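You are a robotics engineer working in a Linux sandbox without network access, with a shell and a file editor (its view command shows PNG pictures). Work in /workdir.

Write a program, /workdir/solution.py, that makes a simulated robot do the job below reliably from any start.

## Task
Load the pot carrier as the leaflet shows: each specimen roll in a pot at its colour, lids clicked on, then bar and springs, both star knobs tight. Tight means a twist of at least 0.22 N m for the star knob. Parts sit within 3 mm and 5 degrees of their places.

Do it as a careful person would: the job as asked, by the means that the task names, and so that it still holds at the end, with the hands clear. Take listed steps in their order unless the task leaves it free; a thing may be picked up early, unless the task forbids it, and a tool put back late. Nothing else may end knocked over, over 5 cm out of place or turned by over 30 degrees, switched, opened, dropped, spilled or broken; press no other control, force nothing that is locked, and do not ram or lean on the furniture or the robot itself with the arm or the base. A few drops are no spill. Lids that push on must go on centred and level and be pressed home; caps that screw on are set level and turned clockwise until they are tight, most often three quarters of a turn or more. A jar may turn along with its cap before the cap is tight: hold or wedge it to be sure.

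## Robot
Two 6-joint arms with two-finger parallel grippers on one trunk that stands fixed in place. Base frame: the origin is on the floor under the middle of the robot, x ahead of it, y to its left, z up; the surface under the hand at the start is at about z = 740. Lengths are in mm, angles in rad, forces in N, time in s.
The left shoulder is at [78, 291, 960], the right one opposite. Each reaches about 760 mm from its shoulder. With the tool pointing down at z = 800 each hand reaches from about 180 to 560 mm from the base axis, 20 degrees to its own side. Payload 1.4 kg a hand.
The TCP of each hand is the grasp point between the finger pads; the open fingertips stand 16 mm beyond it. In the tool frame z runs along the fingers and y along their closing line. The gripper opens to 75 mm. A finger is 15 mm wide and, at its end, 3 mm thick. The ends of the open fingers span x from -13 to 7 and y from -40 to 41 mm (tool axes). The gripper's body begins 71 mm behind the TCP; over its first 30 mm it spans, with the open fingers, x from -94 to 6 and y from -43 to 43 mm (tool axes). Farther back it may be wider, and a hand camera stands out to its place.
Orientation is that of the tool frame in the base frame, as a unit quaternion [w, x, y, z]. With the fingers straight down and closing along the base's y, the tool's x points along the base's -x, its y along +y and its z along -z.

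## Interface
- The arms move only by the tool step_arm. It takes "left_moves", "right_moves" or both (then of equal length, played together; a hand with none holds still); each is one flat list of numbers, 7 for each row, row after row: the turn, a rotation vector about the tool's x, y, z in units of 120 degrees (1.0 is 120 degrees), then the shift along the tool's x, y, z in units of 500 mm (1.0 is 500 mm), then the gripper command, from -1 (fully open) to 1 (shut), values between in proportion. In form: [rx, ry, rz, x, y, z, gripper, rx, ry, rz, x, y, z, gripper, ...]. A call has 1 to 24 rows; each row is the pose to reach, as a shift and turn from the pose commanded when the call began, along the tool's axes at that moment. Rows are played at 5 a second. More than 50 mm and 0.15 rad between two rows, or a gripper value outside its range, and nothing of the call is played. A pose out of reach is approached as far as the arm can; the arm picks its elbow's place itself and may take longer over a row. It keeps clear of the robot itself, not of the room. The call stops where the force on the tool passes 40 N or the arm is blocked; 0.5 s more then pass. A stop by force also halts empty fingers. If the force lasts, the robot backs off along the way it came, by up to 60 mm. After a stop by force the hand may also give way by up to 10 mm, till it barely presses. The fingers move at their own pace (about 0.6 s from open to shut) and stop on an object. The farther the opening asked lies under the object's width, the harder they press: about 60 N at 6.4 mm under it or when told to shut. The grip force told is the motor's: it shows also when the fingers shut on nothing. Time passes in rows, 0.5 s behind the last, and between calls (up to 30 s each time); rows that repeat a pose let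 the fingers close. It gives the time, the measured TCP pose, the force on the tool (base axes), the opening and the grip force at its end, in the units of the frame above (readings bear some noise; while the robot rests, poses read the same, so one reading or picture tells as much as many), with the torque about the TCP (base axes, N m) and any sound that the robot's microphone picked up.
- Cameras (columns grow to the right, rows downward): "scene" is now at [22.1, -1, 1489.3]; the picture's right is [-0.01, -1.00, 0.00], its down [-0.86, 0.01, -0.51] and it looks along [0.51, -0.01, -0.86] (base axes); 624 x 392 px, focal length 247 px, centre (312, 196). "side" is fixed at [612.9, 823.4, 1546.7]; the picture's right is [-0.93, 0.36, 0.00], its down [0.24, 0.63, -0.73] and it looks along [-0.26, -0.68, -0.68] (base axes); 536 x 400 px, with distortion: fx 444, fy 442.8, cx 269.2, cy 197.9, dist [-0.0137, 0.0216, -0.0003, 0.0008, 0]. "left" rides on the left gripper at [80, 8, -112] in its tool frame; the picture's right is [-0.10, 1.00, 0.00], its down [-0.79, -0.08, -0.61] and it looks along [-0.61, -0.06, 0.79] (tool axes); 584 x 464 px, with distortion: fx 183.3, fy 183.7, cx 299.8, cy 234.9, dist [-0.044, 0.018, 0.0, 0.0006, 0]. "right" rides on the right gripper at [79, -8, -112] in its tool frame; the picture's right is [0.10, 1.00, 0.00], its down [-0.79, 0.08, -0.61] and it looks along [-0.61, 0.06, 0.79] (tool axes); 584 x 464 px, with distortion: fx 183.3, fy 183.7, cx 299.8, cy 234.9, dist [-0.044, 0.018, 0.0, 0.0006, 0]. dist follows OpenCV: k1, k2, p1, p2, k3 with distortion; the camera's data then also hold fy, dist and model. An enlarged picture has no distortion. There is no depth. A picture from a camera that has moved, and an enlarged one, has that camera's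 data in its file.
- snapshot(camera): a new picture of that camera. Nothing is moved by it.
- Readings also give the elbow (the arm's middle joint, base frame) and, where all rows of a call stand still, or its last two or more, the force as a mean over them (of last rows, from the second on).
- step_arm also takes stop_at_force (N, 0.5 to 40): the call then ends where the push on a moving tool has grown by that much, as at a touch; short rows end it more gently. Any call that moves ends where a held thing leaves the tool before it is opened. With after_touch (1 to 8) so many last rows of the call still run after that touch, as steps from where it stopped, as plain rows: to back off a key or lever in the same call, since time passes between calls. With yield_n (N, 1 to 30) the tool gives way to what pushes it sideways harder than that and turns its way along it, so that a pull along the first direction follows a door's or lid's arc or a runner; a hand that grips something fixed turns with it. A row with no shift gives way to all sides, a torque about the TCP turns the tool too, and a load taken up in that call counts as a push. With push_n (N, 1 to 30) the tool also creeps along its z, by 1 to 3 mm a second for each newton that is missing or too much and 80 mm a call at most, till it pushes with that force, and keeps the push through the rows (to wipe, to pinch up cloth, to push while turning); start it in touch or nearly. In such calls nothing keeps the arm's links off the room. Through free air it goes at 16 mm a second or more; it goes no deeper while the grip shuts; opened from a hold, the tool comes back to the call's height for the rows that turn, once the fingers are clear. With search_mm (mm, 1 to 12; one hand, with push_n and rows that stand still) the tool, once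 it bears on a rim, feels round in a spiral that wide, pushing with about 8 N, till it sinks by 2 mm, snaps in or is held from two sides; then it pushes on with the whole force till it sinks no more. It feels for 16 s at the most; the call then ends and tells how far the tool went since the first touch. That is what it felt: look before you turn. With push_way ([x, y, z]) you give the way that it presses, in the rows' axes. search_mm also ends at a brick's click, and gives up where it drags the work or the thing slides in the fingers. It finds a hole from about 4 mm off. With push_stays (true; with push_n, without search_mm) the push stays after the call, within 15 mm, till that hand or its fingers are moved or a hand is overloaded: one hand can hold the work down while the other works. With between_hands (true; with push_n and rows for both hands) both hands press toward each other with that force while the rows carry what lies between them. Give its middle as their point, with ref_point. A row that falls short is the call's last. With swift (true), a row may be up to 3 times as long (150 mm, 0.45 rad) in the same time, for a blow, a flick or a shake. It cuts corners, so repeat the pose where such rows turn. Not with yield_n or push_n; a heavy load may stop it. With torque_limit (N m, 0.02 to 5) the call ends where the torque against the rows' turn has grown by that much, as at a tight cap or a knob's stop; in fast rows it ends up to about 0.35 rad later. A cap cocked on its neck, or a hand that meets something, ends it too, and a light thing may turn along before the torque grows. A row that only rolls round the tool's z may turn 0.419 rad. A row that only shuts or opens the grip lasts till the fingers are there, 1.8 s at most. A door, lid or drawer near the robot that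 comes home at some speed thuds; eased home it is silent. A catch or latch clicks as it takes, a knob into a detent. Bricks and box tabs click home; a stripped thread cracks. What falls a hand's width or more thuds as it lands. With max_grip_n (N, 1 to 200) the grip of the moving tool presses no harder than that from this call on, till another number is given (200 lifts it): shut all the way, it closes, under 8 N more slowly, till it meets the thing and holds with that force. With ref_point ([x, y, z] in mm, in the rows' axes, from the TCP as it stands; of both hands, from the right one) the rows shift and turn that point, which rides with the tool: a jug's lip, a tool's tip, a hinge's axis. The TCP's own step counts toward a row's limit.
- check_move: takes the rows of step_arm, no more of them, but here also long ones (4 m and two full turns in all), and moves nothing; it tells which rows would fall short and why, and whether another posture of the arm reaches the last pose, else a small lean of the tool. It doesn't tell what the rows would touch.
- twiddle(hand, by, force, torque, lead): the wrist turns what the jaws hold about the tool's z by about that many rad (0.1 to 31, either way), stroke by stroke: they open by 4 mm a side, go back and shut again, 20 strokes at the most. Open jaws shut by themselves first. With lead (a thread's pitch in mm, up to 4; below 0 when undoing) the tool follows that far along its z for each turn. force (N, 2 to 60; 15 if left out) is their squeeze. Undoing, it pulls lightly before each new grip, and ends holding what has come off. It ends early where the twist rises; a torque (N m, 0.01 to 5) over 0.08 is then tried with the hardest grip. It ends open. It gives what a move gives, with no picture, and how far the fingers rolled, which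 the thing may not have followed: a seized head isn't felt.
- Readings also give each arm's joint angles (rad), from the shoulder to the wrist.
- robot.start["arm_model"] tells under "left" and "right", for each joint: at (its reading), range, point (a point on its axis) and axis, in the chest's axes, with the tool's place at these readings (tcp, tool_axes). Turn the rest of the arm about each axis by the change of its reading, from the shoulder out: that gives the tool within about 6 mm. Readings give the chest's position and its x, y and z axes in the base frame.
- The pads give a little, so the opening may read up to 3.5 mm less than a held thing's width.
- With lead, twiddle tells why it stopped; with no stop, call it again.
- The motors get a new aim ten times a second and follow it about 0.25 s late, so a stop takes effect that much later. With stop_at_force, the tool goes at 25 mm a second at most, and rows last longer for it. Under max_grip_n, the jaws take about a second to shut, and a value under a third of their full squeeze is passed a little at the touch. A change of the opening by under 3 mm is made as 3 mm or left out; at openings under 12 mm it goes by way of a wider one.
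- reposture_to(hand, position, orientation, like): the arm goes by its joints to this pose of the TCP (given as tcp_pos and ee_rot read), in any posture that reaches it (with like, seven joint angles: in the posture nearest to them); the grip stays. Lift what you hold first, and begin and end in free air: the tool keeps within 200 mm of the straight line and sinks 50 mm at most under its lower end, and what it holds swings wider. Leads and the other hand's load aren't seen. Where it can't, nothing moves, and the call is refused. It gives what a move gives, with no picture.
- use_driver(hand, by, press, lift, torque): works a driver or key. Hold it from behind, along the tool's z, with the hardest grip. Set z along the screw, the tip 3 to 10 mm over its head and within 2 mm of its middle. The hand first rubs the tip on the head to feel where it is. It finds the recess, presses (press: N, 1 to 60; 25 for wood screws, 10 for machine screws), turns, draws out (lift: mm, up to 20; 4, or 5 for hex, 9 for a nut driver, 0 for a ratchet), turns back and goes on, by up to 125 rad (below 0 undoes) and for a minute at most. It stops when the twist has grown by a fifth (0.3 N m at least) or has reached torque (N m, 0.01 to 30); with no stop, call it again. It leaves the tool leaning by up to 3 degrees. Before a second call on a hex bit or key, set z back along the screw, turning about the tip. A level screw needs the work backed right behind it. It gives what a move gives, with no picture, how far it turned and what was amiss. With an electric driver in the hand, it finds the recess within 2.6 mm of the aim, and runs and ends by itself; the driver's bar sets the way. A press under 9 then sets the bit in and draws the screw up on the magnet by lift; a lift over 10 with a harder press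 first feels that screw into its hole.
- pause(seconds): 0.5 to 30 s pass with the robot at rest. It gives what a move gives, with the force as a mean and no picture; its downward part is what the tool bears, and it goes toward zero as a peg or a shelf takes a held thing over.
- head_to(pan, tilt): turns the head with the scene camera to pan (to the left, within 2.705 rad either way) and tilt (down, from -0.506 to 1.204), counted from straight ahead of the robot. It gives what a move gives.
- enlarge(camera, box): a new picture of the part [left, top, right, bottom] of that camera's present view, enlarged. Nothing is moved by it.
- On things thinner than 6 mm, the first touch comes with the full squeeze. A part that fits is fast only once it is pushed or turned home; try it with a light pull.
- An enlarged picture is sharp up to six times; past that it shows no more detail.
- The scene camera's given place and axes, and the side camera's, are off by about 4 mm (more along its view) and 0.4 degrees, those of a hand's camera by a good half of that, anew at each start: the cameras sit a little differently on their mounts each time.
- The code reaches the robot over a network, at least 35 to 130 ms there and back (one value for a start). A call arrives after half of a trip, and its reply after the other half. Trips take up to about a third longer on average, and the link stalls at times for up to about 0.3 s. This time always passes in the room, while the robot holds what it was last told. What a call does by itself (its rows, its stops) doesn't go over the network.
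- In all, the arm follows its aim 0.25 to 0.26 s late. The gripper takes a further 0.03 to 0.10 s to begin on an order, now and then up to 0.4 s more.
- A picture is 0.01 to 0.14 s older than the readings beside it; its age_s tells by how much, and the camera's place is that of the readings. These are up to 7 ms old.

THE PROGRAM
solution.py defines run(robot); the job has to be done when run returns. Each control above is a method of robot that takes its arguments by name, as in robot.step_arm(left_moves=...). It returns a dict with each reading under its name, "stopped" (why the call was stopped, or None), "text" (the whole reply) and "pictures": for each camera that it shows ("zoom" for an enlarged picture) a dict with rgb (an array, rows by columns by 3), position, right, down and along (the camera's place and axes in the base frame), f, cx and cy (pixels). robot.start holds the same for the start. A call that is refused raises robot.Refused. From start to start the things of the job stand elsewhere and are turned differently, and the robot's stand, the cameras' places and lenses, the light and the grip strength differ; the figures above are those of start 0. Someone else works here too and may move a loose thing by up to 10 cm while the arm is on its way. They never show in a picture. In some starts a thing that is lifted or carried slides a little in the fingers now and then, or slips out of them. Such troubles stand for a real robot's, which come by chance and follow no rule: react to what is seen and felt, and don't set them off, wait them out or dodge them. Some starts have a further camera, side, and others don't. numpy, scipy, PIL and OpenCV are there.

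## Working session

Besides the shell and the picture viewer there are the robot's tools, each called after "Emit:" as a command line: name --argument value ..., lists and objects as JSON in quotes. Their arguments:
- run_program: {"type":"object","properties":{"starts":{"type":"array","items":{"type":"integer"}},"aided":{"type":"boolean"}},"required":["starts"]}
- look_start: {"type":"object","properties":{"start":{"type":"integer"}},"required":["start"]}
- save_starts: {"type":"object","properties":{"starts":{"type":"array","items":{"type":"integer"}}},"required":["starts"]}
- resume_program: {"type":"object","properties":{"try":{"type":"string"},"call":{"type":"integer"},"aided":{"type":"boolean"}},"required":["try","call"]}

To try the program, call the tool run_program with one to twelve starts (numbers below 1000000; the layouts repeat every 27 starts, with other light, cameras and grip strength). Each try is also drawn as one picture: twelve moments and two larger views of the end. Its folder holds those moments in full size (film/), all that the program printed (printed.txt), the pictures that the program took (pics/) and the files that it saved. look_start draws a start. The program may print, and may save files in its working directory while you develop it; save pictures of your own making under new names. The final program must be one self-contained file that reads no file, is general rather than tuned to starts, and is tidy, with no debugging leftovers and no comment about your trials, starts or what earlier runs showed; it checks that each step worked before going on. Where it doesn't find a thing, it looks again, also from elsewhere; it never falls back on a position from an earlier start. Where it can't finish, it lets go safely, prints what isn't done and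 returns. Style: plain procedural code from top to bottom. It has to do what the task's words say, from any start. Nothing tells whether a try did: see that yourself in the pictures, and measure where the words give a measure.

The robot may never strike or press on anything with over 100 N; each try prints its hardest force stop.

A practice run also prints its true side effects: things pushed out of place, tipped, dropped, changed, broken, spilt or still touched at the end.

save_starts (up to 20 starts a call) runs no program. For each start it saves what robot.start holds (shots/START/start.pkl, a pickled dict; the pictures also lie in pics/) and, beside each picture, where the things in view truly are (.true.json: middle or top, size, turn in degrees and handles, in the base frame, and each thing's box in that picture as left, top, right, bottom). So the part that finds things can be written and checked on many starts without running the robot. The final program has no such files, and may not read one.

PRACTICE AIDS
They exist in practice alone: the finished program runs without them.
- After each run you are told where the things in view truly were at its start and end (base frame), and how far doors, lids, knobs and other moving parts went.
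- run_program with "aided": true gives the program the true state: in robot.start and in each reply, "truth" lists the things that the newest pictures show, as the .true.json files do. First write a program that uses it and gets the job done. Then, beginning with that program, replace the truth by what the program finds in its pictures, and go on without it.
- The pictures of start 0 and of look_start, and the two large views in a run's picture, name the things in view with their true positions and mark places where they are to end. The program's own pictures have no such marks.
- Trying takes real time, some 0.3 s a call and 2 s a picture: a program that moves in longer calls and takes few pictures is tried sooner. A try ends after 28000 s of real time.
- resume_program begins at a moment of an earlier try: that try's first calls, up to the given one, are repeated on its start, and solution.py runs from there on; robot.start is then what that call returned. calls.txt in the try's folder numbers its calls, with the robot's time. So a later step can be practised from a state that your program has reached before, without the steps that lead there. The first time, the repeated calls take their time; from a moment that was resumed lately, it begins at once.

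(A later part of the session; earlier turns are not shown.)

```bash
cd /workdir && cat src/h_handle.py src/i_job.py
```

```text
# ----------------------------------------------------------------------------
# Taking a part, setting it down, pressing and turning it
# ----------------------------------------------------------------------------

ASIDE = np.vstack([np.zeros((2, 3)), circle(1.2, 0, count=6)[[0, 3, 1, 4, 2, 5]], circle(2.3, 0, count=8)[[0, 4, 2, 6, 1, 5, 3, 7]]])
SLIDING = np.array([0.3, 0.05, 0.8, 0, 0.015, 0])  # how a part may shift in the fingers
TIGHT = 0.5  # N m as read, which leaves more than the 0.22 asked for after the joints' friction


def look_at(hand, name, *places):
    """Look at a part, and at further places, from a hand; returns whether the part is where it is believed to be."""
    radius, height = SIZE[things[name]["kind"]]
    ends = [apply(where(name), [0, 0, z]) for z in (0, height)]
    return shows(look(hand, [*ends, *places], 120 if name == "bar" else radius + 16)[name], 0.45)


def come_over(hand, name, tool_for, opening):
    """Bring the hand above a pose and then to it, looking at the part each time."""
    use(hand)
    arms[hand]["asked"] = opening
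    lowest = apply(tool_for(), hand_points(hand, opening))[:, 2].min()
    travel(hand, lifted(hand, tool_for(), max(TABLE + 100 - lowest, 25)))
    if things[name]["parent"] is None:
        loosen(name, ON_TABLE * 1.5)
    require(look_at(hand, name), f"the {name} is not where it was")
    slide(hand, tool_for(), 12)
    require(look_at(hand, name), f"the {name} is not where it was")


def take_hold(hand, name):
    """Note that a part now rides in a hand: midway between the pads, and square to them."""
    tool, kind = where(hand), things[name]["kind"]
    across = tool[:3, 1]
    along = unit(np.cross(across, UP))
    axes = np.array([along, across, np.cross(along, across)]).T
    pads = apply(tool, [0, 0, PAD])
    offset = axes.T @ (where(name)[:3, 3] - pads) * [1, 0, 1]
    things[name]["home"] = on_bench(where(name)[:3, 3], np.arctan2(along[1], along[0]))
    put(name, hand, inverse(tool) @ pose(axes, pads + axes @ offset),
        [0.6, 0.7 if kind == "knob" else 0.25, 0.6, 0.006, 0.015, 0.008 * (kind == "bar")])
    arms[hand]["load"] = GRIP[kind][3]


def holds(hand, name):
    return abs(arms[hand]["opening"] - 2 * SIZE[things[name]["kind"]][0] + 1.5) < 5


def open_hand(hand, opening):
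    """Stop bearing and pushing, then open."""
    arms[hand]["load"] = 0.0
    drive(hand, [arms[hand]["goal"]], free=False)
    set_grip(hand, opening)


def let_go(hand, name, parent, frame, sigmas):
    """Open the hand and draw it back, and note where the part is left."""
    require(holds(hand, name), f"the {name} slipped out of the hand")
    open_hand(hand, GRIP[things[name]["kind"]][1])
    put(name, parent, inverse(where(parent)) @ frame, sigmas)
    slide(hand, where(hand) @ shift(z=-BACK_OFF))


def pick(hand, name, tool_for):
    """Take a part off the bench."""
    kind = things[name]["kind"]
    come_over(hand, name, lambda: tool_for() @ shift(z=-BACK_OFF), GRIP[kind][1])
    settle(hand, tool_for() @ shift(z=-(16 if kind == "bar" else BACK_OFF)), 0.7 if kind == "bar" else 2.0)
    slide(hand, tool_for(), free=False)
    require(miss(hand, tool_for()) < 6 and look_at(hand, name), f"the fingers did not get round the {name}")
    if kind != "bar":
        settle(hand, tool_for(), 1.0)
    set_grip(hand, 0, max_grip_n=GRIP[kind][2])
    require(holds(hand, name), f"the fingers missed the {name}")
    take_hold(hand, name)
    slide(hand, shift(z=14) @ where(hand), 4)
    require(holds(hand, name), f"the {name} slipped out of the hand")


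def carrying(hand, name, frame):
    """The tool pose that puts the held part at a pose."""
    return frame @ inverse(where(name)) @ where(hand)


def yaw_prices(hand, name, place, rise):
    """Yaws at which a held round part could be set down at a place, and their prices."""
    offsets = np.radians(np.arange(-108, 109, 6))
    yaws = bearing(hand, place) + offsets
    tools = [carrying(hand, name, pose(turn(2, yaw), place)) for yaw in yaws]
    prices = grip_prices(hand, relief(), tools, GRIP[things[name]["kind"]][1], rise) + 0.25 * offsets**2
    if DEBUG: log('   yaw', round(np.degrees(offsets[prices.argmin()])), round(prices.min(), 2))
    require(np.isfinite(prices.min()), f"the {name} cannot be set down as it is held")
    return yaws, prices


def best_yaw(hand, name, place, rise):
    yaws, prices = yaw_prices(hand, name, place, rise)
    return yaws[prices.argmin()]


def look_at_held(hand, name, place):
    """See how a part lies in the fingers, and the place where it is to go."""
    for spread in (0.5, 4, 8):
        require(holds(hand, name), f"the {name} slipped out of the hand")
        loosen(name, spread * SLIDING)
        found = look_at(hand, name, place)
        if DEBUG: log('   in hand', spread, found, value(name)[:3], np.degrees(value(name)[3:]))
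        if found:
            break
    if name == "bar":
        for x in POST_X:
            look_from_head(apply(where("carrier"), [0.6 * x, -20, 110]), 110)


def line_up(hand, name, frame_for, height):
    """Hold a part at this height over its place, judged by looking at both."""
    for _ in range(3):
        settle(hand, carrying(hand, name, shift(z=height) @ frame_for()))
        look_at_held(hand, name, apply(frame_for(), [0, 0, height]))
        if miss(hand, carrying(hand, name, shift(z=height) @ frame_for())) < 1.5:
            break


def bring_over(hand, name, frame_for, height):
    """Carry a held part to this height over its place."""
    travel(hand, lifted(hand, carrying(hand, name, shift(z=height) @ frame_for()), 14))
    loosen(name, SLIDING)
    look_at_held(hand, name, apply(frame_for(), [0, 0, height]))


def insert(hand, name, frame_for, rim, push=1.5):
    """Bring a held part over its place and lower it past a rim of this height; where it catches, try a little aside."""
    over = lambda: where(name)[2, 3] - frame_for()[2, 3]
    bring_over(hand, name, frame_for, rim + 4)
    for number, aside in enumerate(ASIDE):
        if number % 4 == 0 or number == 1:
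            line_up(hand, name, frame_for, rim + 4)
        require(holds(hand, name), f"the {name} slipped out of the hand")
        tool = shift(*aside) @ carrying(hand, name, frame_for())
        settle(hand, shift(z=rim + 4) @ tool, 0.6)
        slide(hand, shift(z=rim - 7) @ tool, 3, free=False)
        if DEBUG: log('   peck', number, rim, (where(name) - frame_for())[:3, 3])
        if over() < rim - 2.5:
            slide(hand, tool, 4, free=False)
            drive(hand, [arms[hand]["goal"]], free=False, push=push)
            if DEBUG: log('   down', (where(name) - frame_for())[:3, 3])
            if over() < min(4.0, rim / 2):
                return
        slide(hand, shift(z=rim + 4) @ tool, 4, free=False)
    raise RuntimeError(f"the {name} does not go in")


def set_down(hand, name, frame):
    """Stand a held part on the bench."""
    bring_over(hand, name, lambda: frame, 6)
    settle(hand, carrying(hand, name, shift(z=6) @ frame), 1.5)
    slide(hand, carrying(hand, name, shift(z=-1) @ frame), 3, free=False)
    drive(hand, [arms[hand]["goal"]], free=False, push=1)
    let_go(hand, name, None, on_bench(where(name)[:3, 3], np.arctan2(frame[1, 0], frame[0, 0])), ON_TABLE * 1.5 + [0, 0, 0, 0, 0, 0.01 * (name == "bar")])
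    require(look_at(hand, name), f"the {name} is not where it was set down")


def press_home(hand, snaps):
    """Push down harder and harder; returns whether more than this number of snaps have now been heard."""
    push = 0
    while push < 33 and link["snaps"] == snaps:
        push += 3
        if drive(hand, [arms[hand]["goal"]], free=False, push=push)["stopped"]:
            push = 0
            break
        if DEBUG: log('   push', push, link['reply'][hand + '_wrist_force'], (forward(hand, arms[hand]['q']) - forward(hand, arms[hand]['goal']))[:3, 3])
    for lighter in range(push - 8, -8, -8):
        drive(hand, [arms[hand]["goal"]], free=False, push=max(lighter, 0))
    return link["snaps"] > snaps


def touch(hand, name, tool):
    """Put the shut fingertips on a part, at a pose given for where the part is now believed to be."""
    offset = tool[:3, 3] - where(name)[:3, 3]
    tool_for = lambda height: pose(tool[:3, :3], where(name)[:3, 3] + offset + height * UP)
    come_over(hand, name, lambda: tool_for(12), 0)
    settle(hand, tool_for(5), 1.2)
    slide(hand, tool_for(-1), 3, free=False)
    drive(hand, [arms[hand]["goal"]], free=False, push=2)


def lift_off(hand):
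    """Stop pushing and raise the hand a little."""
    drive(hand, [arms[hand]["goal"]], free=False)
    slide(hand, shift(z=25) @ where(hand))


def drag(name, hand, tool, way):
    """Draw a lid over the bench with the fingertips."""
    touch(hand, name, tool)
    slide(hand, shift(*way) @ where(hand), 5, free=False, push=3)
    lift_off(hand)
    put(name, None, shift(*0.9 * way) @ where(name), ON_TABLE * 8)
    require(look_at(hand, name), f"the {name} did not come along")


def turn_clockwise(hand, tool_at, yaw, last):
    """Turn a gripped knob from one yaw to another, in short steps once it resists; returns whether it is tight."""
    step, twists = 0.12, [0, 0]
    while yaw > last and min(twists[-2:]) < TIGHT:
        yaws = np.linspace(yaw, max(yaw - step, last), int(np.ceil(step / 0.125)) + 1)[1:]
        reply = follow(hand, [tool_at(stage) for stage in yaws], free=False, push=1.5)
        require(not reply["stopped"], "the hand was stopped while turning a knob")
        yaw, twists = yaws[-1], [*twists, reply[hand + "_moment"][2]]
        step = 0.3 if twists[-1] < 0.17 else 0.07 if twists[-1] < TIGHT else 0.01
    if DEBUG: log('   twists', np.array(twists[2:]), arms[hand]['opening'], exerted(hand))
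    return min(twists[-2:]) >= TIGHT
# ----------------------------------------------------------------------------
# The job, step by step as on the leaflet; x tells the place along the carrier
# ----------------------------------------------------------------------------

ROLL_RELEASE = 38.0  # height of a roll over the pot's foot when the fingers are near the rim
MOST_TURNS = 12
TRIES_PER_STEP = 5

loaded = {}  # the part at each (kind, x)
fastened = set()  # the places of lids that have clicked and of knobs that are tight


def loose(kind):
    return [name for name in things if things[name]["kind"] == kind and things[name]["parent"] is None]


def easiest(names):
    """Of several like parts, the one that is easiest to take."""
    def price(name):
        kind = things[name]["kind"]
        return min(grips_at(relief(name), kind, where(name)[:3, 3] + GRIP[kind][0] * UP, 12).values(), default=(np.inf,))[0]
    return min(names, key=price)


def fetch(names, goal, rise):
    """Take one of these round parts in a way that suits its goal, moving it first if need be; returns hand and part."""
    name = easiest(names)
    kind = things[name]["kind"]
    for _ in range(5):
        price, hand, lean, yaw, stop = plan_carry(name, goal, rise)
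        if DEBUG: log('fetch', name, where(name)[:2, 3], round(price, 2), hand, lean, yaw and round(np.degrees(yaw - bearing(hand, where(name)[:3, 3]))), stop)
        dragging = kind == "lid" and price > 4 and plan_drag(name)
        if dragging:
            drag(name, *dragging)
            continue
        require(np.isfinite(price), f"the {name} is out of reach")
        pick(hand, name, lambda: pinch(where(name)[:3, 3] + GRIP[kind][0] * UP, yaw, np.radians(lean)))
        if stop is None:
            return hand, name
        set_down(hand, name, on_bench(stop, best_yaw(hand, name, stop, 12)))
    raise RuntimeError(f"the {name} cannot be brought to its place")


def seat(parent, point, yaw):
    """An upright pose at a point of another part."""
    return pose(turn(2, yaw), apply(where(parent), point))


def lose(name):
    """Note that a part has got away; it is first looked for under where it was."""
    put(name, None, on_bench(where(name)[:3, 3]), ON_TABLE * 5)
    things[name]["shapes"] = shapes_of(things[name]["kind"], things[name]["colours"])


def confirm(hand, name, place):
    """Count a part as loaded once the hand's camera, or else the head's, shows it in its place."""
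    found = look_at(hand, name)
    if not found:
        park(hand)
        found = shows(look_from_head(where(name)[:3, 3], 80)[1][name], 0.45)
    if DEBUG: log('placed', name, found, value(name)[:3], np.degrees(value(name)[3:]), link['reply']['time_s'])
    if not found:
        lose(name)
    require(found, f"the {name} is not in its place")
    loaded[place] = name


def put_in(names, parent, point, rim, push=1.5):
    """Fetch a round part and lower it past a rim to a point of another; returns the hand, the part and its yaw."""
    hand, name = fetch(names, apply(where(parent), point), rim + 4)
    yaw = best_yaw(hand, name, apply(where(parent), point), rim + 4)
    insert(hand, name, lambda: seat(parent, point, yaw), rim, push)
    return hand, name, yaw


def load_pot(x):
    point = [x, 0, PLATE_TOP]
    hand, name, yaw = put_in(loose("pot"), "carrier", point, RING_TOP - PLATE_TOP)
    let_go(hand, name, "carrier", seat("carrier", point, yaw), ON_TABLE * 0.6)
    confirm(hand, name, ("pot", x))


def load_roll(x):
    """Lower the roll of the label's colour into a pot until the fingers are at its rim, and let it settle."""
    pot, colour = loaded["pot", x], things["carrier"]["colours"][RING_X.index(x)]
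    hand, name, yaw = put_in([colour + " roll"], pot, [0, 0, ROLL_RELEASE], SIZE["pot"][1] - ROLL_RELEASE, push=0)
    let_go(hand, name, pot, seat(pot, [0, 0, ROLL_SEAT], yaw), ON_TABLE * 2)
    things[name]["shapes"] = []
    if DEBUG: log('placed', name, link['reply']['time_s'])
    loaded["roll", x] = name


def check_rolls():
    """Look into the pots from the head; a roll that does not show in its pot is looked for and loaded again."""
    for hand in SIDE:
        park(hand)
    view = look_from_head(apply(where("carrier"), [0, 0, 90]), 150)[0]
    for x, colour in zip(RING_X, things["carrier"]["colours"]):
        mouth = apply(where(loaded["pot", x]), np.vstack([circle(radius, SIZE["pot"][1]) for radius in (3, 7, 11)]))
        pixels = to_pixels(view, apply(inverse(camera_frame(view)[0]), mouth))
        strength = np.percentile(sample_at(channel(view, colour), pixels), 75)
        if DEBUG: log('   in pot', colour, [round(float(np.percentile(sample_at(channel(view, c), pixels), 75)), 2) for c in COLOURS])
        if strength < 0.05:
            lose(loaded.pop(("roll", x)))
    require(all(("roll", x) in loaded for x in RING_X), "a roll is not in its pot")


def load_lid(x):
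    pot, point = loaded["pot", x], [0, 0, LID_SEAT + 2]
    if not any(kind == "lid" for kind, _ in loaded):
        check_rolls()
    snaps = link["snaps"]
    hand, name, yaw = put_in(loose("lid"), pot, point, SIZE["pot"][1] - point[2])
    clicked = press_home(hand, snaps)
    let_go(hand, name, pot, seat(pot, [0, 0, LID_SEAT], yaw), [0.5, 0.5, 2, 0.02, 0.02, 0])
    things[pot]["shapes"] = things[pot]["shapes"][-1:]
    confirm(hand, name, ("lid", x))
    if clicked:
        fastened.add(("lid", x))


def press_lid(x):
    """Press a lid that lies on its pot with the shut fingertips, in the posture that spares the wrist most."""
    name = loaded["lid", x]
    options = touch_options(relief(name), apply(where(name), [0, 0, SIZE["lid"][1]]))
    require(options, f"the {name} is out of reach")
    _, hand, tool = min(options, key=lambda option: option[0] + 20 * np.abs(levers(option[1], solve_joints(*option[1:]))[3:5, 2]).max())
    snaps = link["snaps"]
    touch(hand, name, tool)
    if press_home(hand, snaps):
        fastened.add(("lid", x))
    lift_off(hand)
    require(("lid", x) in fastened, f"the {name} does not click")


def load_bar(x):
    hand, flip, lean, cant = plan_bar()
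    pick(hand, "bar", lambda: bar_grip(flip, lean))
    insert(hand, "bar", lambda: over_posts(BAR_SEAT, cant, flip), POST_TOP - BAR_SEAT)
    let_go(hand, "bar", "carrier", over_posts(BAR_SEAT, 0, 0), [0.6, 0.6, 1, 0.01, 0.003, 0.003])
    confirm(hand, "bar", ("bar", x))


def load_spring(x):
    point = [x, 0, SPRING_SEAT]
    hand, name, yaw = put_in(loose("spring"), "carrier", point, POST_TOP - SPRING_SEAT)
    let_go(hand, name, "carrier", seat("carrier", point, yaw), [1, 1, 1, 0, 0, 0])
    confirm(hand, name, ("spring", x))


def load_knob(x):
    """Set a knob on its post and start it on the thread."""
    point, rim = [x, 0, THREAD_START], POST_TOP - THREAD_START
    hand, name = fetch(loose("knob"), apply(where("carrier"), point), rim + 4)
    yaws, prices = yaw_prices(hand, name, apply(where("carrier"), point), rim + 4)
    last, first = yaws[easy_run(prices, prices.min() + 1.2)[0]], yaws[easy_run(prices, prices.min() + 0.3)[1]]
    insert(hand, name, lambda: seat("carrier", point, first), rim)
    turn_clockwise(hand, lambda yaw: carrying(hand, name, seat("carrier", point, yaw)), first, last)
    let_go(hand, name, "carrier", seat("carrier", point, 0), [0.4, 0.4, 2, 0, 0, 0])
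    confirm(hand, name, ("knob", x))


def tighten_knob(x):
    """Turn a knob down stroke by stroke, until it resists and has come down on its spring."""
    name = loaded["knob", x]
    hand, lean, last, first = plan_strokes(name)
    tool_at = lambda yaw: pinch(where(name)[:3, 3] + GRIP["knob"][0] * UP, yaw, lean)
    come_over(hand, name, lambda: tool_at(first) @ shift(z=-BACK_OFF), GRIP["knob"][1])
    tight = False
    for _ in range(int(MOST_TURNS * 2 * np.pi / max(first - last, 0.5))):
        settle(hand, tool_at(first), 1.0)
        set_grip(hand, 0, max_grip_n=GRIP["knob"][2])
        require(holds(hand, name), f"the fingers missed the {name}")
        tight = turn_clockwise(hand, tool_at, first, last)
        if DEBUG: tight and overtighten(hand, tool_at, last, x)
        open_hand(hand, GRIP["knob"][1])
        if tight:
            break
        follow(hand, [tool_at(yaw) for yaw in np.linspace(last, first, int((first - last) / 0.12) + 2)])
        loosen(name, [0.1, 0.1, 0.6, 0, 0, 0])
        require(look_at(hand, name), f"the {name} is not on its post")
        if DEBUG: log('   knob height', round(where(name)[2, 3] - TABLE, 2))
    slide(hand, where(hand) @ shift(z=-BACK_OFF))
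    loosen(name, [0.1, 0.1, 0.6, 0, 0, 0])
    look_at(hand, name)
    if DEBUG: log('tightened', name, tight, round(where(name)[2, 3] - TABLE, 2), link['reply']['time_s'])
    require(tight and where(name)[2, 3] - TABLE < KNOB_SEAT + 2.5, f"the {name} does not come down tight")
    fastened.add(("knob", x))


def steps_left():
    """What remains to be done, in order: the function for each step, its place and what it is about."""
    steps = []
    for kind, places, load, fasten in (("pot", RING_X[::-1], load_pot, None), ("roll", RING_X, load_roll, None),
                                       ("lid", RING_X, load_lid, press_lid), ("bar", [0], load_bar, None),
                                       ("spring", POST_X, load_spring, None), ("knob", POST_X, load_knob, tighten_knob)):
        for number, x in enumerate(places, 1):
            if (kind, x) not in loaded:
                steps.append((load, x, f"{kind} {number} of {len(places)} is not loaded"))
            if fasten and (kind, x) not in fastened:
                steps.append((fasten, x, f"{kind} {number} of {len(places)} is not fastened"))
    return steps


def free_hands():
    """Put back what a hand still carries, note what it has lost, and let go of anything else."""
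    for hand in SIDE:
        for name in [name for name in things if things[name]["parent"] == hand]:
            if holds(hand, name):
                lift_off(hand)
                set_down(hand, name, things[name]["home"])
            else:
                arms[hand]["load"] = 0.0
                lose(name)
        if arms[hand]["asked"] == 0 and arms[hand]["opening"] > 5:
            open_hand(hand, min(arms[hand]["opening"] + 14, WIDEST))


def run(robot):
    connect(robot)
    loaded.clear()
    fastened.clear()
    mishaps, unsure = [], True
    while steps_left() and mishaps.count(steps_left()[0]) < TRIES_PER_STEP:
        step, x, _ = steps_left()[0]
        try:
            if unsure:
                free_hands()
                survey()
                unsure = False
            step(x)
            if DEBUG: checkpoint(step.__name__ + str(int(x)))
        except (RuntimeError, robot.Refused) as trouble:
            print("Mishap:", trouble)
            if DEBUG: log('MISHAP', trouble, link['reply']['time_s'], COUNT)
            mishaps.append(steps_left()[0])
            unsure = True
    try:
        free_hands()
        for hand in SIDE:
            park(hand)
        if DEBUG: 'carrier' in things and look_from_head(where("carrier")[:3, 3] + 80 * UP, 200)
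    except (RuntimeError, robot.Refused) as trouble:
        print("Could not clear the hands:", trouble)
    print("Not done: " + "; ".join(step[2] for step in steps_left()) if steps_left() else "The carrier is loaded.")
```

```bash
cd /workdir && cat dev/debug.py dev/lib.py dev/fv.py dev/poses.py dev/fitk2.py build.py; ls runs; ls runs/016_start103 | head -20
```

```text
import zlib, pickle, time, copy, traceback
np.set_printoptions(precision=2, suppress=True, linewidth=200)
DEBUG = True
LOGF = open('log.txt', 'w', buffering=1)
COUNT = {'call': 0, 'pic': 0}
def log(*a): print(*a, file=LOGF)
def trace(hand, n, options, reply):
    COUNT['call'] += 1
    extra = [l for l in reply['text'].split('\n') if not l.startswith(('time_s', 'left_', 'right_', 'chest', 'head', 'left joints', 'right joints', 'stops so far', 'stopped in'))]
    if extra or options or reply['stopped']:
        log('   call', COUNT['call'] + COUNT['pic'], 't', reply['time_s'], hand, n, options, 'F', reply[hand + '_wrist_force'], 'M', reply[hand + '_moment'], 'w', reply[hand + '_gripper_width'], reply[hand + '_gripper_force'], reply['stopped'], extra)
def record(view):
    COUNT['pic'] += 1
    view['number'] = COUNT['pic']
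    state = dict(belief=belief, arms=arms, things={n: {k: v for k, v in t.items()} for n, t in things.items()}, cams=HAND_CAMERA,
                 view={k: v for k, v in view.items() if k not in ('rgb', 'channels')}, jpg=cv2.imencode('.png', np.clip(view['rgb'] * 128, 0, 255).astype(np.uint8))[1])
    state['belief'] = {**belief, 'cov': belief['cov'].astype(np.float32)}
    if KEEP: pickle.dump(state, open('v%03d.pkl' % COUNT['pic'], 'wb'))
def show(view, text=''):
    im = np.clip(view['rgb'] * 150, 0, 255).astype(np.uint8)
    for l in view.get('lines', []):
        for p, g in zip(l['pixels'], l['good']): cv2.circle(im, tuple(int(x) for x in p * 8), 7, (0, 255, 0) if g else (255, 0, 255), -1, cv2.LINE_AA, 3)
    cv2.putText(im, f"{view['number']} {text}", (4, 16), 0, .55, (255, 255, 0), 2)
    cv2.imwrite('f%03d.jpg' % view['number'], im[..., ::-1], [cv2.IMWRITE_JPEG_QUALITY, 88])
KEEP = True
VERBOSE = False
def checkpoint(tag):
    pickle.dump(dict(loaded=loaded, fastened=fastened, belief=belief, arms=arms, things=things, cams=HAND_CAMERA, room={'z': zlib.compress(pickle.dumps(room), 1)}, snaps=link['snaps'], count=COUNT, reply={k: v for k, v in link['reply'].items() if k != 'pictures'}), open(f'cp_{tag}.pkl', 'wb'))
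def restore(robot, path):
    S = pickle.load(open(path, 'rb'))
    belief.update(S['belief']); arms.update(S['arms']); things.update(S['things']); HAND_CAMERA.update(S['cams']); room.update(pickle.loads(zlib.decompress(S['room']['z']))); loaded.update(S['loaded']); fastened.update(S['fastened'])
    link.update(robot=robot, reply=S['reply'], snaps=S['snaps'])
def exerted(hand):
    """Force and torque that the pads exert, told from how far the joints are held off their aims."""
    arm = arms[hand]
    aim = solve_joints(hand, arm["aim"])
    torques = STIFFNESS * ((arm["q"] if aim is None else aim) - arm["q"] - arm["sag"] - LAG * arm["way"])
    weights = 1 / (STIFFNESS * LAG)
    return np.linalg.lstsq(np.vstack([levers(hand, arm["q"]) * weights[:, None], np.diag([0.1, 0.1, 0.1, 8, 8, 0.5])]),
                           np.r_[torques * weights, np.zeros(6)])[0]

def overtighten(hand, tool_at, last, x):
    if not OVERTIGHTEN or x < 0: return
    T = where(hand); yaw = np.arctan2(-T[0, 1], T[1, 1]) - 0.05
    for k in range(30):
        yaw -= 0.05
        reply = follow(hand, [tool_at(yaw)], free=False, push=1.5)
        log('   over', k, reply[hand + '_moment'], exerted(hand), reply['stopped'])
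        if reply['stopped'] or reply[hand + '_moment'][2] > 1.0: break
OVERTIGHTEN = False
import glob,pickle,sys,time
sys.path.insert(0,'/workdir/dev')
for _f in sorted(glob.glob('/workdir/src/[a-z]_*.py')): exec(compile(open(_f).read(),_f,'exec'))
from mont import mont
np.set_printoptions(precision=2,suppress=True,linewidth=170)
def readpose(r,h):
    w,x,y,z=r[h+'_ee_rot'];return pose(Rotation.from_quat([x,y,z,w]).as_matrix(),r[h+'_tcp_pos'])
def set_arms(r):
    for h in SIDE:
        q=solve_joints(h,readpose(r,h));a=arms.setdefault(h,{'load':0.,'q':q+1})
        if np.abs(q-a['q']).max()>.004: set_slot((h,'play'),PLAY);a['dir']=np.sign(q-a['q']);a['q']=q
        a['opening']=r[h+'_gripper_width']
def draw(view,scale=1,mask=False):
    im=np.clip(view['rgb']*150,0,255).astype(np.uint8)
    if mask and 'mask' in view: im[...,2]=np.where(view['mask']>0,im[...,2]//2+100,im[...,2])
    im=cv2.resize(im,None,fx=scale,fy=scale,interpolation=cv2.INTER_CUBIC)
    for l in view.get('lines',[]):
        for p,g in zip(l['pixels'],l['good']): cv2.circle(im,tuple(int(x) for x in ((p+.5)*scale-.5)*8),8,(0,255,0) if g else (255,0,255),-1,cv2.LINE_AA,3)
    return im
def kind_of(n):
    n=n.split()[-1]
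    return n
def add_truth(th,sig=2.):
    for k,t in enumerate(th):
        kind=kind_of(t['name']);col=(t['name'].split()[0],) if kind=='roll' else ()
        s=ON_TABLE*sig
        if kind=='bar': s[5]=.02
        add_thing(f'{kind}{k}',kind,pose(turn(2,np.radians(t['yaw'])),[*t['centre'][:2],TABLE]),s,col)
def hand_cams(A):
    for h in SIDE:
        ls=[l for l in A if l['cam']==h and not l['zoom']]
        HAND_CAMERA[h]=inverse(readpose(ls[0]['read'],h))@make_view(h,ls[0]['pic'])['pose'] if ls else pose(rotation_of([-.533,-.483,1.415]),[79,-8,-112])

def set_pic(l):
    set_arms(l['read'])
    v=make_view(l['cam'],l['pic'])
    if l['cam'] in SIDE: arms[l['cam']]['q']=solve_joints(l['cam'],v['pose']@inverse(HAND_CAMERA[l['cam']]))
    return v
DEBUG=False

def log(*a): print(*a)
ORDER=[('carrier','carrier',()),('bar','bar',())]+[(f'pot{k}','pot',()) for k in range(4)]+[(f'lid{k}','lid',()) for k in range(4)]+[(c,'roll',(c,)) for c in COLOURS]+[(f'spring{k}','spring',()) for k in range(2)]+[(f'knob{k}','knob',()) for k in range(2)]
VERBOSE=False
def replay(run,n):
    d=sorted(glob.glob(f'/workdir/runs/{run}*'))[0]
    S=pickle.load(open(f'{d}/v{n:03d}.pkl','rb'))
    belief.clear();belief.update(S['belief']);belief['cov']=belief['cov'].astype(float)
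    arms.clear();arms.update(S['arms']);things.clear();things.update(S['things']);HAND_CAMERA.update(S['cams'])
    v=S['view'];v['rgb']=cv2.imdecode(S['jpg'],1).astype(np.float32)/128;v['channels']={};v['number']=n
    return v
# fv.py "016_start103:148,149 016_start111:19" cols scale
import sys,glob,cv2
sys.path.insert(0,'/workdir/dev')
from mont import mont
ims=[]
for spec in sys.argv[1].split():
    r,ns=spec.split(':')
    d=sorted(glob.glob(f'/workdir/runs/*{r}'))[-1]
    ims+=[cv2.imread(f'{d}/f{n:03d}.jpg') for n in eval(ns+',' if not ns.startswith('r') else ns)]
mont([i for i in ims if i is not None],int(sys.argv[2]) if len(sys.argv)>2 else 3,rgb=False,scale=float(sys.argv[3]) if len(sys.argv)>3 else .75)
# independent camera poses of all wide hand views of a run, against true part places
from lib import *
from lay2 import truth
import json,os
C=json.load(open('/workdir/dev/carriers.json'))
run=sys.argv[1];s=int(run.split('start')[1])%27
d=glob.glob(f'/workdir/runs/{run}')[0];out=[]
TH=truth(s)
NS=sorted(int(f[-7:-4]) for f in glob.glob(d+'/v*.pkl'))
for n in NS[:int(sys.argv[2])]:
    S=pickle.load(open(f'{d}/v{n:03d}.pkl','rb'))
    if S['view']['camera']=='scene' or not S['view']['dist'].any(): continue
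    v=replay(run,n);h=v['camera'];things.pop('fingertips',None)
    x,y,a=C[str(s)];old=where('carrier')
    put('carrier',None,on_bench([round(x/50)*50,round(y/50)*50],round(a/(np.pi/4))*np.pi/4) if s not in(7,23) else on_bench([x,y],a),np.zeros(6))
    for name in list(things):
        t=things[name]
        if t['parent'] is None and name!='carrier':
            c=[u for u in TH if kind_of(u['name'])==t['kind']];p=where(name)[:2,3]
            u=min(c,key=lambda u:np.linalg.norm(u['centre'][:2]-p))
            if np.linalg.norm(u['centre'][:2]-p)>25: t['shapes']=[];continue
            put(name,None,on_bench(u['centre'][:2],np.radians(u['yaw'])),ON_TABLE*.4+[0,0,0,0,0,.008*(name=='bar')])
        elif t['parent'] in SIDE: t['shapes']=[]
        elif name!='carrier': put(name,t['parent'],t['nominal'],ON_TABLE*.5)
    for k in('offset','flex','play'):
        m=value((h,k)).copy();set_slot((h,k),np.zeros(6));value((h,k))[:]=m
    for it in range(3):
        m=value((h,'mount')).copy();set_slot((h,'mount'),[8,8,8,.03,.03,.03]);value((h,'mount'))[:]=m
        v.pop('mask',None);sup=fit_view(v,list(things),5)
    g=sum(l['good'].sum() for l in v['lines']);tot=sum(len(l['good']) for l in v['lines'])
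    sl=belief['slots'][h,'mount']
    out.append(dict(n=n,h=h,q=arms[h]['q'],load=arms[h]['load'],way=arms[h]['way'],cam=camera_frame(v)[0],cov=belief['cov'][sl,sl].copy(),good=g/max(tot,1),tot=tot,nom=HAND_CAMERA[h]))
pickle.dump(out,open(f'/tmp/poses_{run}.pkl','wb'))
from lib import *
from scipy.optimize import least_squares
def model(h,o,p,extra):
    tq=gravity_torques(*chain(h,o['q']),o['load'])
    q=o['q']+p[:6]+(FLEX+p[12:18])*tq
    if 'play' in extra: q=q+p[18:24]*np.sign(tq)
    if 'scale' in extra: q=q+p[24:30]*(o['q']-[0,.5,0,-1,0,0])
    if 'way' in extra: q=q+p[30:36]*o['way']
    T=forward(h,q)
    if 'base' in extra: T=shift(*shoulder(h))@small_pose(p[36:42])@shift(*-shoulder(h))@T
    return T@o['nom']@small_pose(p[6:12])
SIG=np.r_[np.radians([2,2,2,3,3,3]),3,3,4,.005,.005,.005,np.radians([0,.05,.08,.4,.5,.3])+1e-6,np.radians([.5]*6),[.02]*6,np.radians([.3]*6),3,3,3,.01,.01,.01]
def fit(O,h,extra,show=False):
    def res(p,raw=False):
        r=[]
        for o in O:
            E=inverse(o['cam'])@model(h,o,p,extra);e=np.r_[E[:3,3],vector_of(E[:3,:3])]
            r.append(e if raw else o['W']@e)
        return np.array(r) if raw else np.r_[np.ravel(r),p/SIG]
    s=least_squares(res,np.zeros(42),x_scale=SIG,loss='soft_l1',max_nfev=12)
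    R=res(s.x,True);p=s.x
    print(h,len(O),extra,'cost %.0f'%s.cost,'rms',np.sqrt((R[:,:3]**2).mean(0)),np.degrees(np.sqrt((R[:,3:]**2).mean(0))))
    print('    off',np.degrees(p[:6]),'mount',p[6:9],np.degrees(p[9:12]),'flex',np.degrees(p[12:18]+FLEX))
    for k,sl,f in(('play',slice(18,24),57.3),('scale',slice(24,30),100),('way',slice(30,36),57.3),('base',slice(36,42),np.r_[1,1,1,57.3,57.3,57.3])):
        if k in extra: print('    ',k,p[sl]*f)
    if show:
        for o,r in zip(O,R): print(o['n'],np.degrees(o['q']).round(),r[:3],np.degrees(r[3:]),round(o['good'],2))
if __name__=='__main__':
  for run in sys.argv[1].split():
    A=pickle.load(open(f'/tmp/poses_{run}.pkl','rb'))
    for h in SIDE:
        O=[o for o in A if o['h']==h and o['good']>.7 and o['tot']>150]
        for o in O: o['W']=np.linalg.inv(np.linalg.cholesky(o['cov']+np.diag([.3,.3,.3,.001,.001,.001])**2))
        print(run,h,len(O),'of',sum(o['h']==h for o in A))
        if len(O)>8:
            for extra in eval(sys.argv[2]): fit(O,h,extra)
#!/usr/bin/env python3
"""build.py final | debug [extra.py ...]"""
import glob, sys, re
parts = [open(f).read().strip('\n') for f in sorted(glob.glob('/workdir/src/[a-z]_*.py'))]
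if sys.argv[1] == 'final':
    text = '\n\n\n'.join(parts) + '\n'
    text = ''.join(l for l in text.splitlines(True) if not l.strip().startswith('if DEBUG:'))
    assert 'DEBUG' not in text
else:
    text = '\n\n\n'.join(parts + [open('/workdir/dev/debug.py').read()] + [open(f).read() for f in sys.argv[2:]]) + '\n'
compile(text, 'solution.py', 'exec')
open('/workdir/solution.py', 'w').write(text)
print(len(text.splitlines()), 'lines')
003_start1
004_start3
005_start3
006_start3
007_start2
008_start30
008_start32
008_start34
008_start38
008_start45
008_start50
009_start2
009_start30
010_start2
011_start4
012_start15
013_start15
014_start3
015_start15
016_start100
016_start101
016_start102
016_start103
016_start104
016_start105
016_start106
016_start107
016_start108
016_start109
016_start110
016_start111
calls.txt
cp_load_lid-108.pkl
cp_load_pot-108.pkl
cp_load_pot-36.pkl
cp_load_pot108.pkl
cp_load_pot36.pkl
cp_load_roll-108.pkl
cp_load_roll-36.pkl
cp_load_roll108.pkl
cp_load_roll36.pkl
f001.jpg
f008.jpg
f009.jpg
f010.jpg
f011.jpg
f012.jpg
f013.jpg
f015.jpg
f016.jpg
f017.jpg
```

```bash
cd /workdir && ls runs/016_start103 | grep -v -E '^(f|v)[0-9]+' ; cat runs/016_start103/printed.txt | head -20; head -c 3000 runs/016_start103/log.txt; cat dev/carriers.json; cat dev/lay2.py; ls /tmp/poses*
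```

```text
calls.txt
cp_load_lid-108.pkl
cp_load_pot-108.pkl
cp_load_pot-36.pkl
cp_load_pot108.pkl
cp_load_pot36.pkl
cp_load_roll-108.pkl
cp_load_roll-36.pkl
cp_load_roll108.pkl
cp_load_roll36.pkl
film
film.png
log.txt
pics
printed.txt
solution.py
Mishap: the lid 1 is not where it was
Mishap: the lid 2 is not where it was
Mishap: the lid 2 is not where it was
Mishap: the lid 2 is not where it was
Mishap: the lid 2 is not where it was
Mishap: the fingers did not get round the lid 2
Not done: lid 2 of 4 is not loaded; lid 2 of 4 is not fastened; lid 3 of 4 is not loaded; lid 3 of 4 is not fastened; lid 4 of 4 is not loaded; lid 4 of 4 is not fastened; bar 1 of 1 is not loaded; spring 1 of 2 is not loaded; spring 2 of 2 is not loaded; knob 1 of 2 is not loaded; knob 1 of 2 is not fastened; knob 2 of 2 is not loaded; knob 2 of 2 is not fastened
fetch pot 4 [434.72 301.32] 0.6 left 35 0 None
   way 0.5 [[-54.0, 495.0, 1019.0], [-54.0, 495.0, 1019.0], [347.0, 168.0, 1010.0], [347.0, 168.0, 1010.0]]
   look 9 {}
   way 0.48 [[350.0, 179.0, 1008.0], [350.0, 179.0, 1008.0], [354.0, 37.0, 950.0], [354.0, 37.0, 950.0]]
   look 11 {}
   way 0.47 [[352.0, 41.0, 946.0], [352.0, 41.0, 946.0], [344.0, -11.0, 940.0], [344.0, -11.0, 940.0]]
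   look 13 {'knob 1': (0.7, 0.44), 'knob 2': (0.5, 0.58)}
  calibrated left [ 0.2   2.1  -2.22  3.29  3.32 -0.16] [ 1.36  4.16 -1.31  0.    0.    0.  ]
   way 0.43 [[344.0, -11.0, 944.0], [344.0, -11.0, 944.0], [402.0, 303.0, 870.0], [402.0, 303.0, 870.0]]
   look 17 {'pot 2': (0.69, 0.55), 'pot 4': (1.0, 0.84), 'blue roll': (0.58, 0.46)}
   look 19 {'pot 4': (1.0, 0.96), 'blue roll': (0.73, 0.47)}
   settle 1 0.54
   look 21 {'pot 4': (1.0, 0.76), 'blue roll': (0.43, 0.23)}
   settle 3 1.1
   call 42 t 86.7 left 6 {'max_grip_n': 45} F [-0.6, -0.4, -0.4] M [-0.02, -0.01, 0.0] w 45.4 42.4 None []
   yaw 0 0.0
   way 0.45 [[422.0, 307.0, 822.0], [422.0, 307.0, 894.0], [443.0, -152.0, 894.0], [443.0, -152.0, 858.0]]
   look 23 {'pot 4': (0.88, 0.84)}
   in hand 0.5 True [ 0.13  0.09 -0.17] [-0.17  0.39  0.  ]
   settle 5 1.08
   look 25 {'pot 4': (0.88, 0.85)}
   in hand 0.5 True [ 0.14  0.09 -0.5 ] [-0.19  0.55  0.  ]
   settle 6 1.07
   look 27 {'pot 4': (0.88, 0.83)}
   in hand 0.5 True [ 0.19  0.09 -0.56] [-0.2  0.6  0. ]
   settle 1 0.51
   peck 0 18.0 [ 2.19 -2.1  15.18]
   down [ 2.07 -1.14 -0.63]
   look 29 {'pot 4': (1.0, 1.0)}
placed pot 4 True [-0.77 -0.15  0.  ] [0. 0. 0.] 123.4
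checkpoint load_pot108 123.4 cpu 19 rss 201
fetch pot 2 [504.45 325.55] 0.32 left 25 0 None
   way 0.44 [[426.0, -130.0, 855.0], [426.0, -130.0, 873.0], [483.0, 324.0, 874.0], [483.0, 324.0, 874.0]]
   look 31 {'pot 1': (1.0, 0.06), 'pot 2': (1.0, 0.97)}
   look 33 {'pot 1': (0.88, 0.06), 'pot 2': (1.0, 0.93)}
   settle 0 0.95
   look 35 {'pot 2': (1.0, 0.61)}
   settle 1 0.49
   call 85 t 140.8 left 6 {'max_grip_n': 45} F [0.1, -0.8, 0.3] M [-0.09, 0.04, -0.01] w 45.4 44.3 None []
   yaw -12 0.01
   way 0.42 [[500.0, 330.0, 824.0], [500.0, 330.0, 842.0], [442.0, -77.0, 859.0], [442.0, -77.0, 859.0]]
   look 37 {'carrier': (0.78, 0.96), 'pot 2': (0.81, 0.6)}
   in hand 0.5 True [0.02 0.03 0.95] [ 0.12 -0.46  0.  ]
   settle 6 3.09
   look 39 {'carrier': (0.8, 0.96), 'pot 2': (0.83, 0.8)}
   in hand 0.5 True [-0.26  0.1   1.34] [ 0.16 -0.56  0.  ]
   settle 6 1.23
   look 41 {'carrier': (0.78, 0.96), 'pot 2': (0.81, 0.84)}
   in hand 0.5 True [-0.47  0.16  1.68] [ 0.19 -0.65  0.  ]
   settle 2 0.62
   look 43 {'carrier': (0.77, 0.95), 'pot 2': (0.8, 0.92)}
   in hand 0.5 True [-0.62  0.22  1.93] [ 0.22 -0.78  0.  ]
   settle 6 1.7
   peck 0 18.0 [ 1.24 -1.01 18.14]
   settle 6 1.99
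   look 45 {'carrier': (0.8, 0.96), 'pot 2': (0.79, 0.92)}
   in hand 0.5 True [-0.77  0.26  2.11] [ 0.23 -0.82  0.  ]
   settle 2 0.77
   look 47 {'carrier': (0.79, 0.96), 'pot 2': (0.8, 0.94)}
   in ha{"0": [548.978355504014, 0.21991322460721774, -1.5666144979139613], "1": [549.1634540347067, 49.789976077611485, -1.5707964054891999], "2": [449.62013788775715, 50.03210953267538, -1.569995092890371], "3": [549.392105763366, -100.69380821616129, -1.567854345172274], "4": [499.30526895899123, -50.17526599923996, -1.5695149195128058], "5": [598.9574053348568, -50.0275656329117, -1.56714736072932], "6": [498.80594165391585, -0.2702390818867242, -1.5680931124862738], "7": [424.0636957866498, 423.6806809291368, -0.7836398073134825], "8": [499.3881476316019, -99.75270090070565, -1.567196089852723], "9": [499.625479134096, -50.246426893094366, -1.5659178234339084], "10": [548.8983671460735, -100.3159818062916, -1.5666623839239329], "12": [498.9791750486491, 50.13798196784933, -1.5690287554532738], "13": [549.3267548281984, -49.791717877688605, -1.567417091786863], "14": [449.2883061743091, -49.43388377463444, -1.566921996337015], "15": [449.0195931846141, 49.860512408329406, -1.5699518650977877], "16": [499.47450030505684, -50.7523504996025, -1.5636619336902033], "17": [549.1675635784461, -99.65518846767203, -1.5648002390182187], "18": [599.2024903182987, -99.80951107896807, -1.567626348194399], "19": [548.429868939325, -50.20776389880315, -1.5657639223663822], "20": [548.9817470198826, 49.45609132420036, -1.5710076457456483], "21": [499.3412124261113, 49.70677769073617, -1.5710758529486948], "22": [449.5085143895735, -49.56411840242125, -1.5684076527934097], "23": [458.99771296938775, 387.9162336203205, -0.7868102424497687], "24": [499.3, -50.0, -1.571], "25": [499.0126196878589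, 50.386056112688436, -1.5661279800644008], "26": [499.0, -50.0, -1.571], "11": [549.0, -100.0, -1.571]}import json,glob,pickle,numpy as np,cv2
def truth(s):
    th={}
    for f in glob.glob(f'/workdir/shots/{s%27}/pics/*.true.json'):
        for t in json.load(open(f))['things']:
            th[(t['name'],tuple(t['centre']))]=t
    return list(th.values())
if __name__=='__main__':
  ims=[]
  col={'small':(90,90,90),'red':(0,0,255),'yellow':(0,200,255),'green':(0,160,0),'blue':(255,0,0),'test':(160,160,0),'star':(0,0,0)}
  for s in range(27):
    im=np.full((240,380,3),255,np.uint8)
    P=lambda x,y:(int(210-y/4),int(225-x/4))
    for sy in (300,-300):
        cv2.circle(im,P(60,sy),3,(0,0,0),-1)
        for r in (500,600,700): cv2.circle(im,P(60,sy),r//4,(215,215,215),1)
    rs=[]
    for t in truth(s):
        x,y,z=t['centre']; n=t['name'].split()[0]
        if t['name']=='clamp bar':
            a=np.radians(t['yaw']); cv2.line(im,P(x+182*np.cos(a),y+182*np.sin(a)),P(x-182*np.cos(a),y-182*np.sin(a)),(0,80,255),6)
        else:
            cv2.circle(im,P(x,y),int(t['size'][0]/8),col.get(n,(0,140,200)),-1)
        rs.append((int(min(np.hypot(x-60,y-300),np.hypot(x-60,y+300))),t['name'].split()[-1]))
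    rs.sort()
    T=truth(s)
    gaps=sorted((round(np.hypot(*(np.array(a['centre'][:2])-b['centre'][:2]))-a['size'][0]/2-b['size'][0]/2),a['name'].split()[-1],b['name'].split()[-1]) for i,a in enumerate(T) for b in T[:i] if 'bar' not in a['name']+b['name'])
    print(s,rs[:2],rs[-3:],gaps[:2])
    cv2.putText(im,str(s),(5,20),0,.7,(0,0,255),2); cv2.rectangle(im,(0,0),(379,239),(0,0,0),1)
    ims.append(im)
  ims+= [ims[0]*0]*3
  cv2.imwrite('/workdir/m.png',np.vstack([np.hstack(ims[i:i+5]) for i in range(0,30,5)]))
/tmp/poses_016_start103.pkl
/tmp/poses_016_start108.pkl
```

```bash
cd /workdir/dev && time (for s in 100 106 107 109 102 110; do echo $s; done | xargs -P 2 -I{} sh -c 'OMP_NUM_THREADS=1 OPENBLAS_NUM_THREADS=1 python3 poses.py 016_start{} 700') ; ls -la /tmp/poses*
```

```text
-rw-r--r-- 1 agent agent 158281 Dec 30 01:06 /tmp/poses_016_start100.pkl
-rw-r--r-- 1 agent agent  34441 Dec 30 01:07 /tmp/poses_016_start102.pkl
-rw-r--r-- 1 agent agent  76003 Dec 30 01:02 /tmp/poses_016_start103.pkl
-rw-r--r-- 1 agent agent 145583 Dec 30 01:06 /tmp/poses_016_start106.pkl
-rw-r--r-- 1 agent agent 141082 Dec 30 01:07 /tmp/poses_016_start107.pkl
-rw-r--r-- 1 agent agent 122087 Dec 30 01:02 /tmp/poses_016_start108.pkl
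-rw-r--r-- 1 agent agent 171836 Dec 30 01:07 /tmp/poses_016_start109.pkl
-rw-r--r-- 1 agent agent  11869 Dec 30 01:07 /tmp/poses_016_start110.pkl
real	2m46.439s
user	4m56.027s
sys	0m2.628s
```

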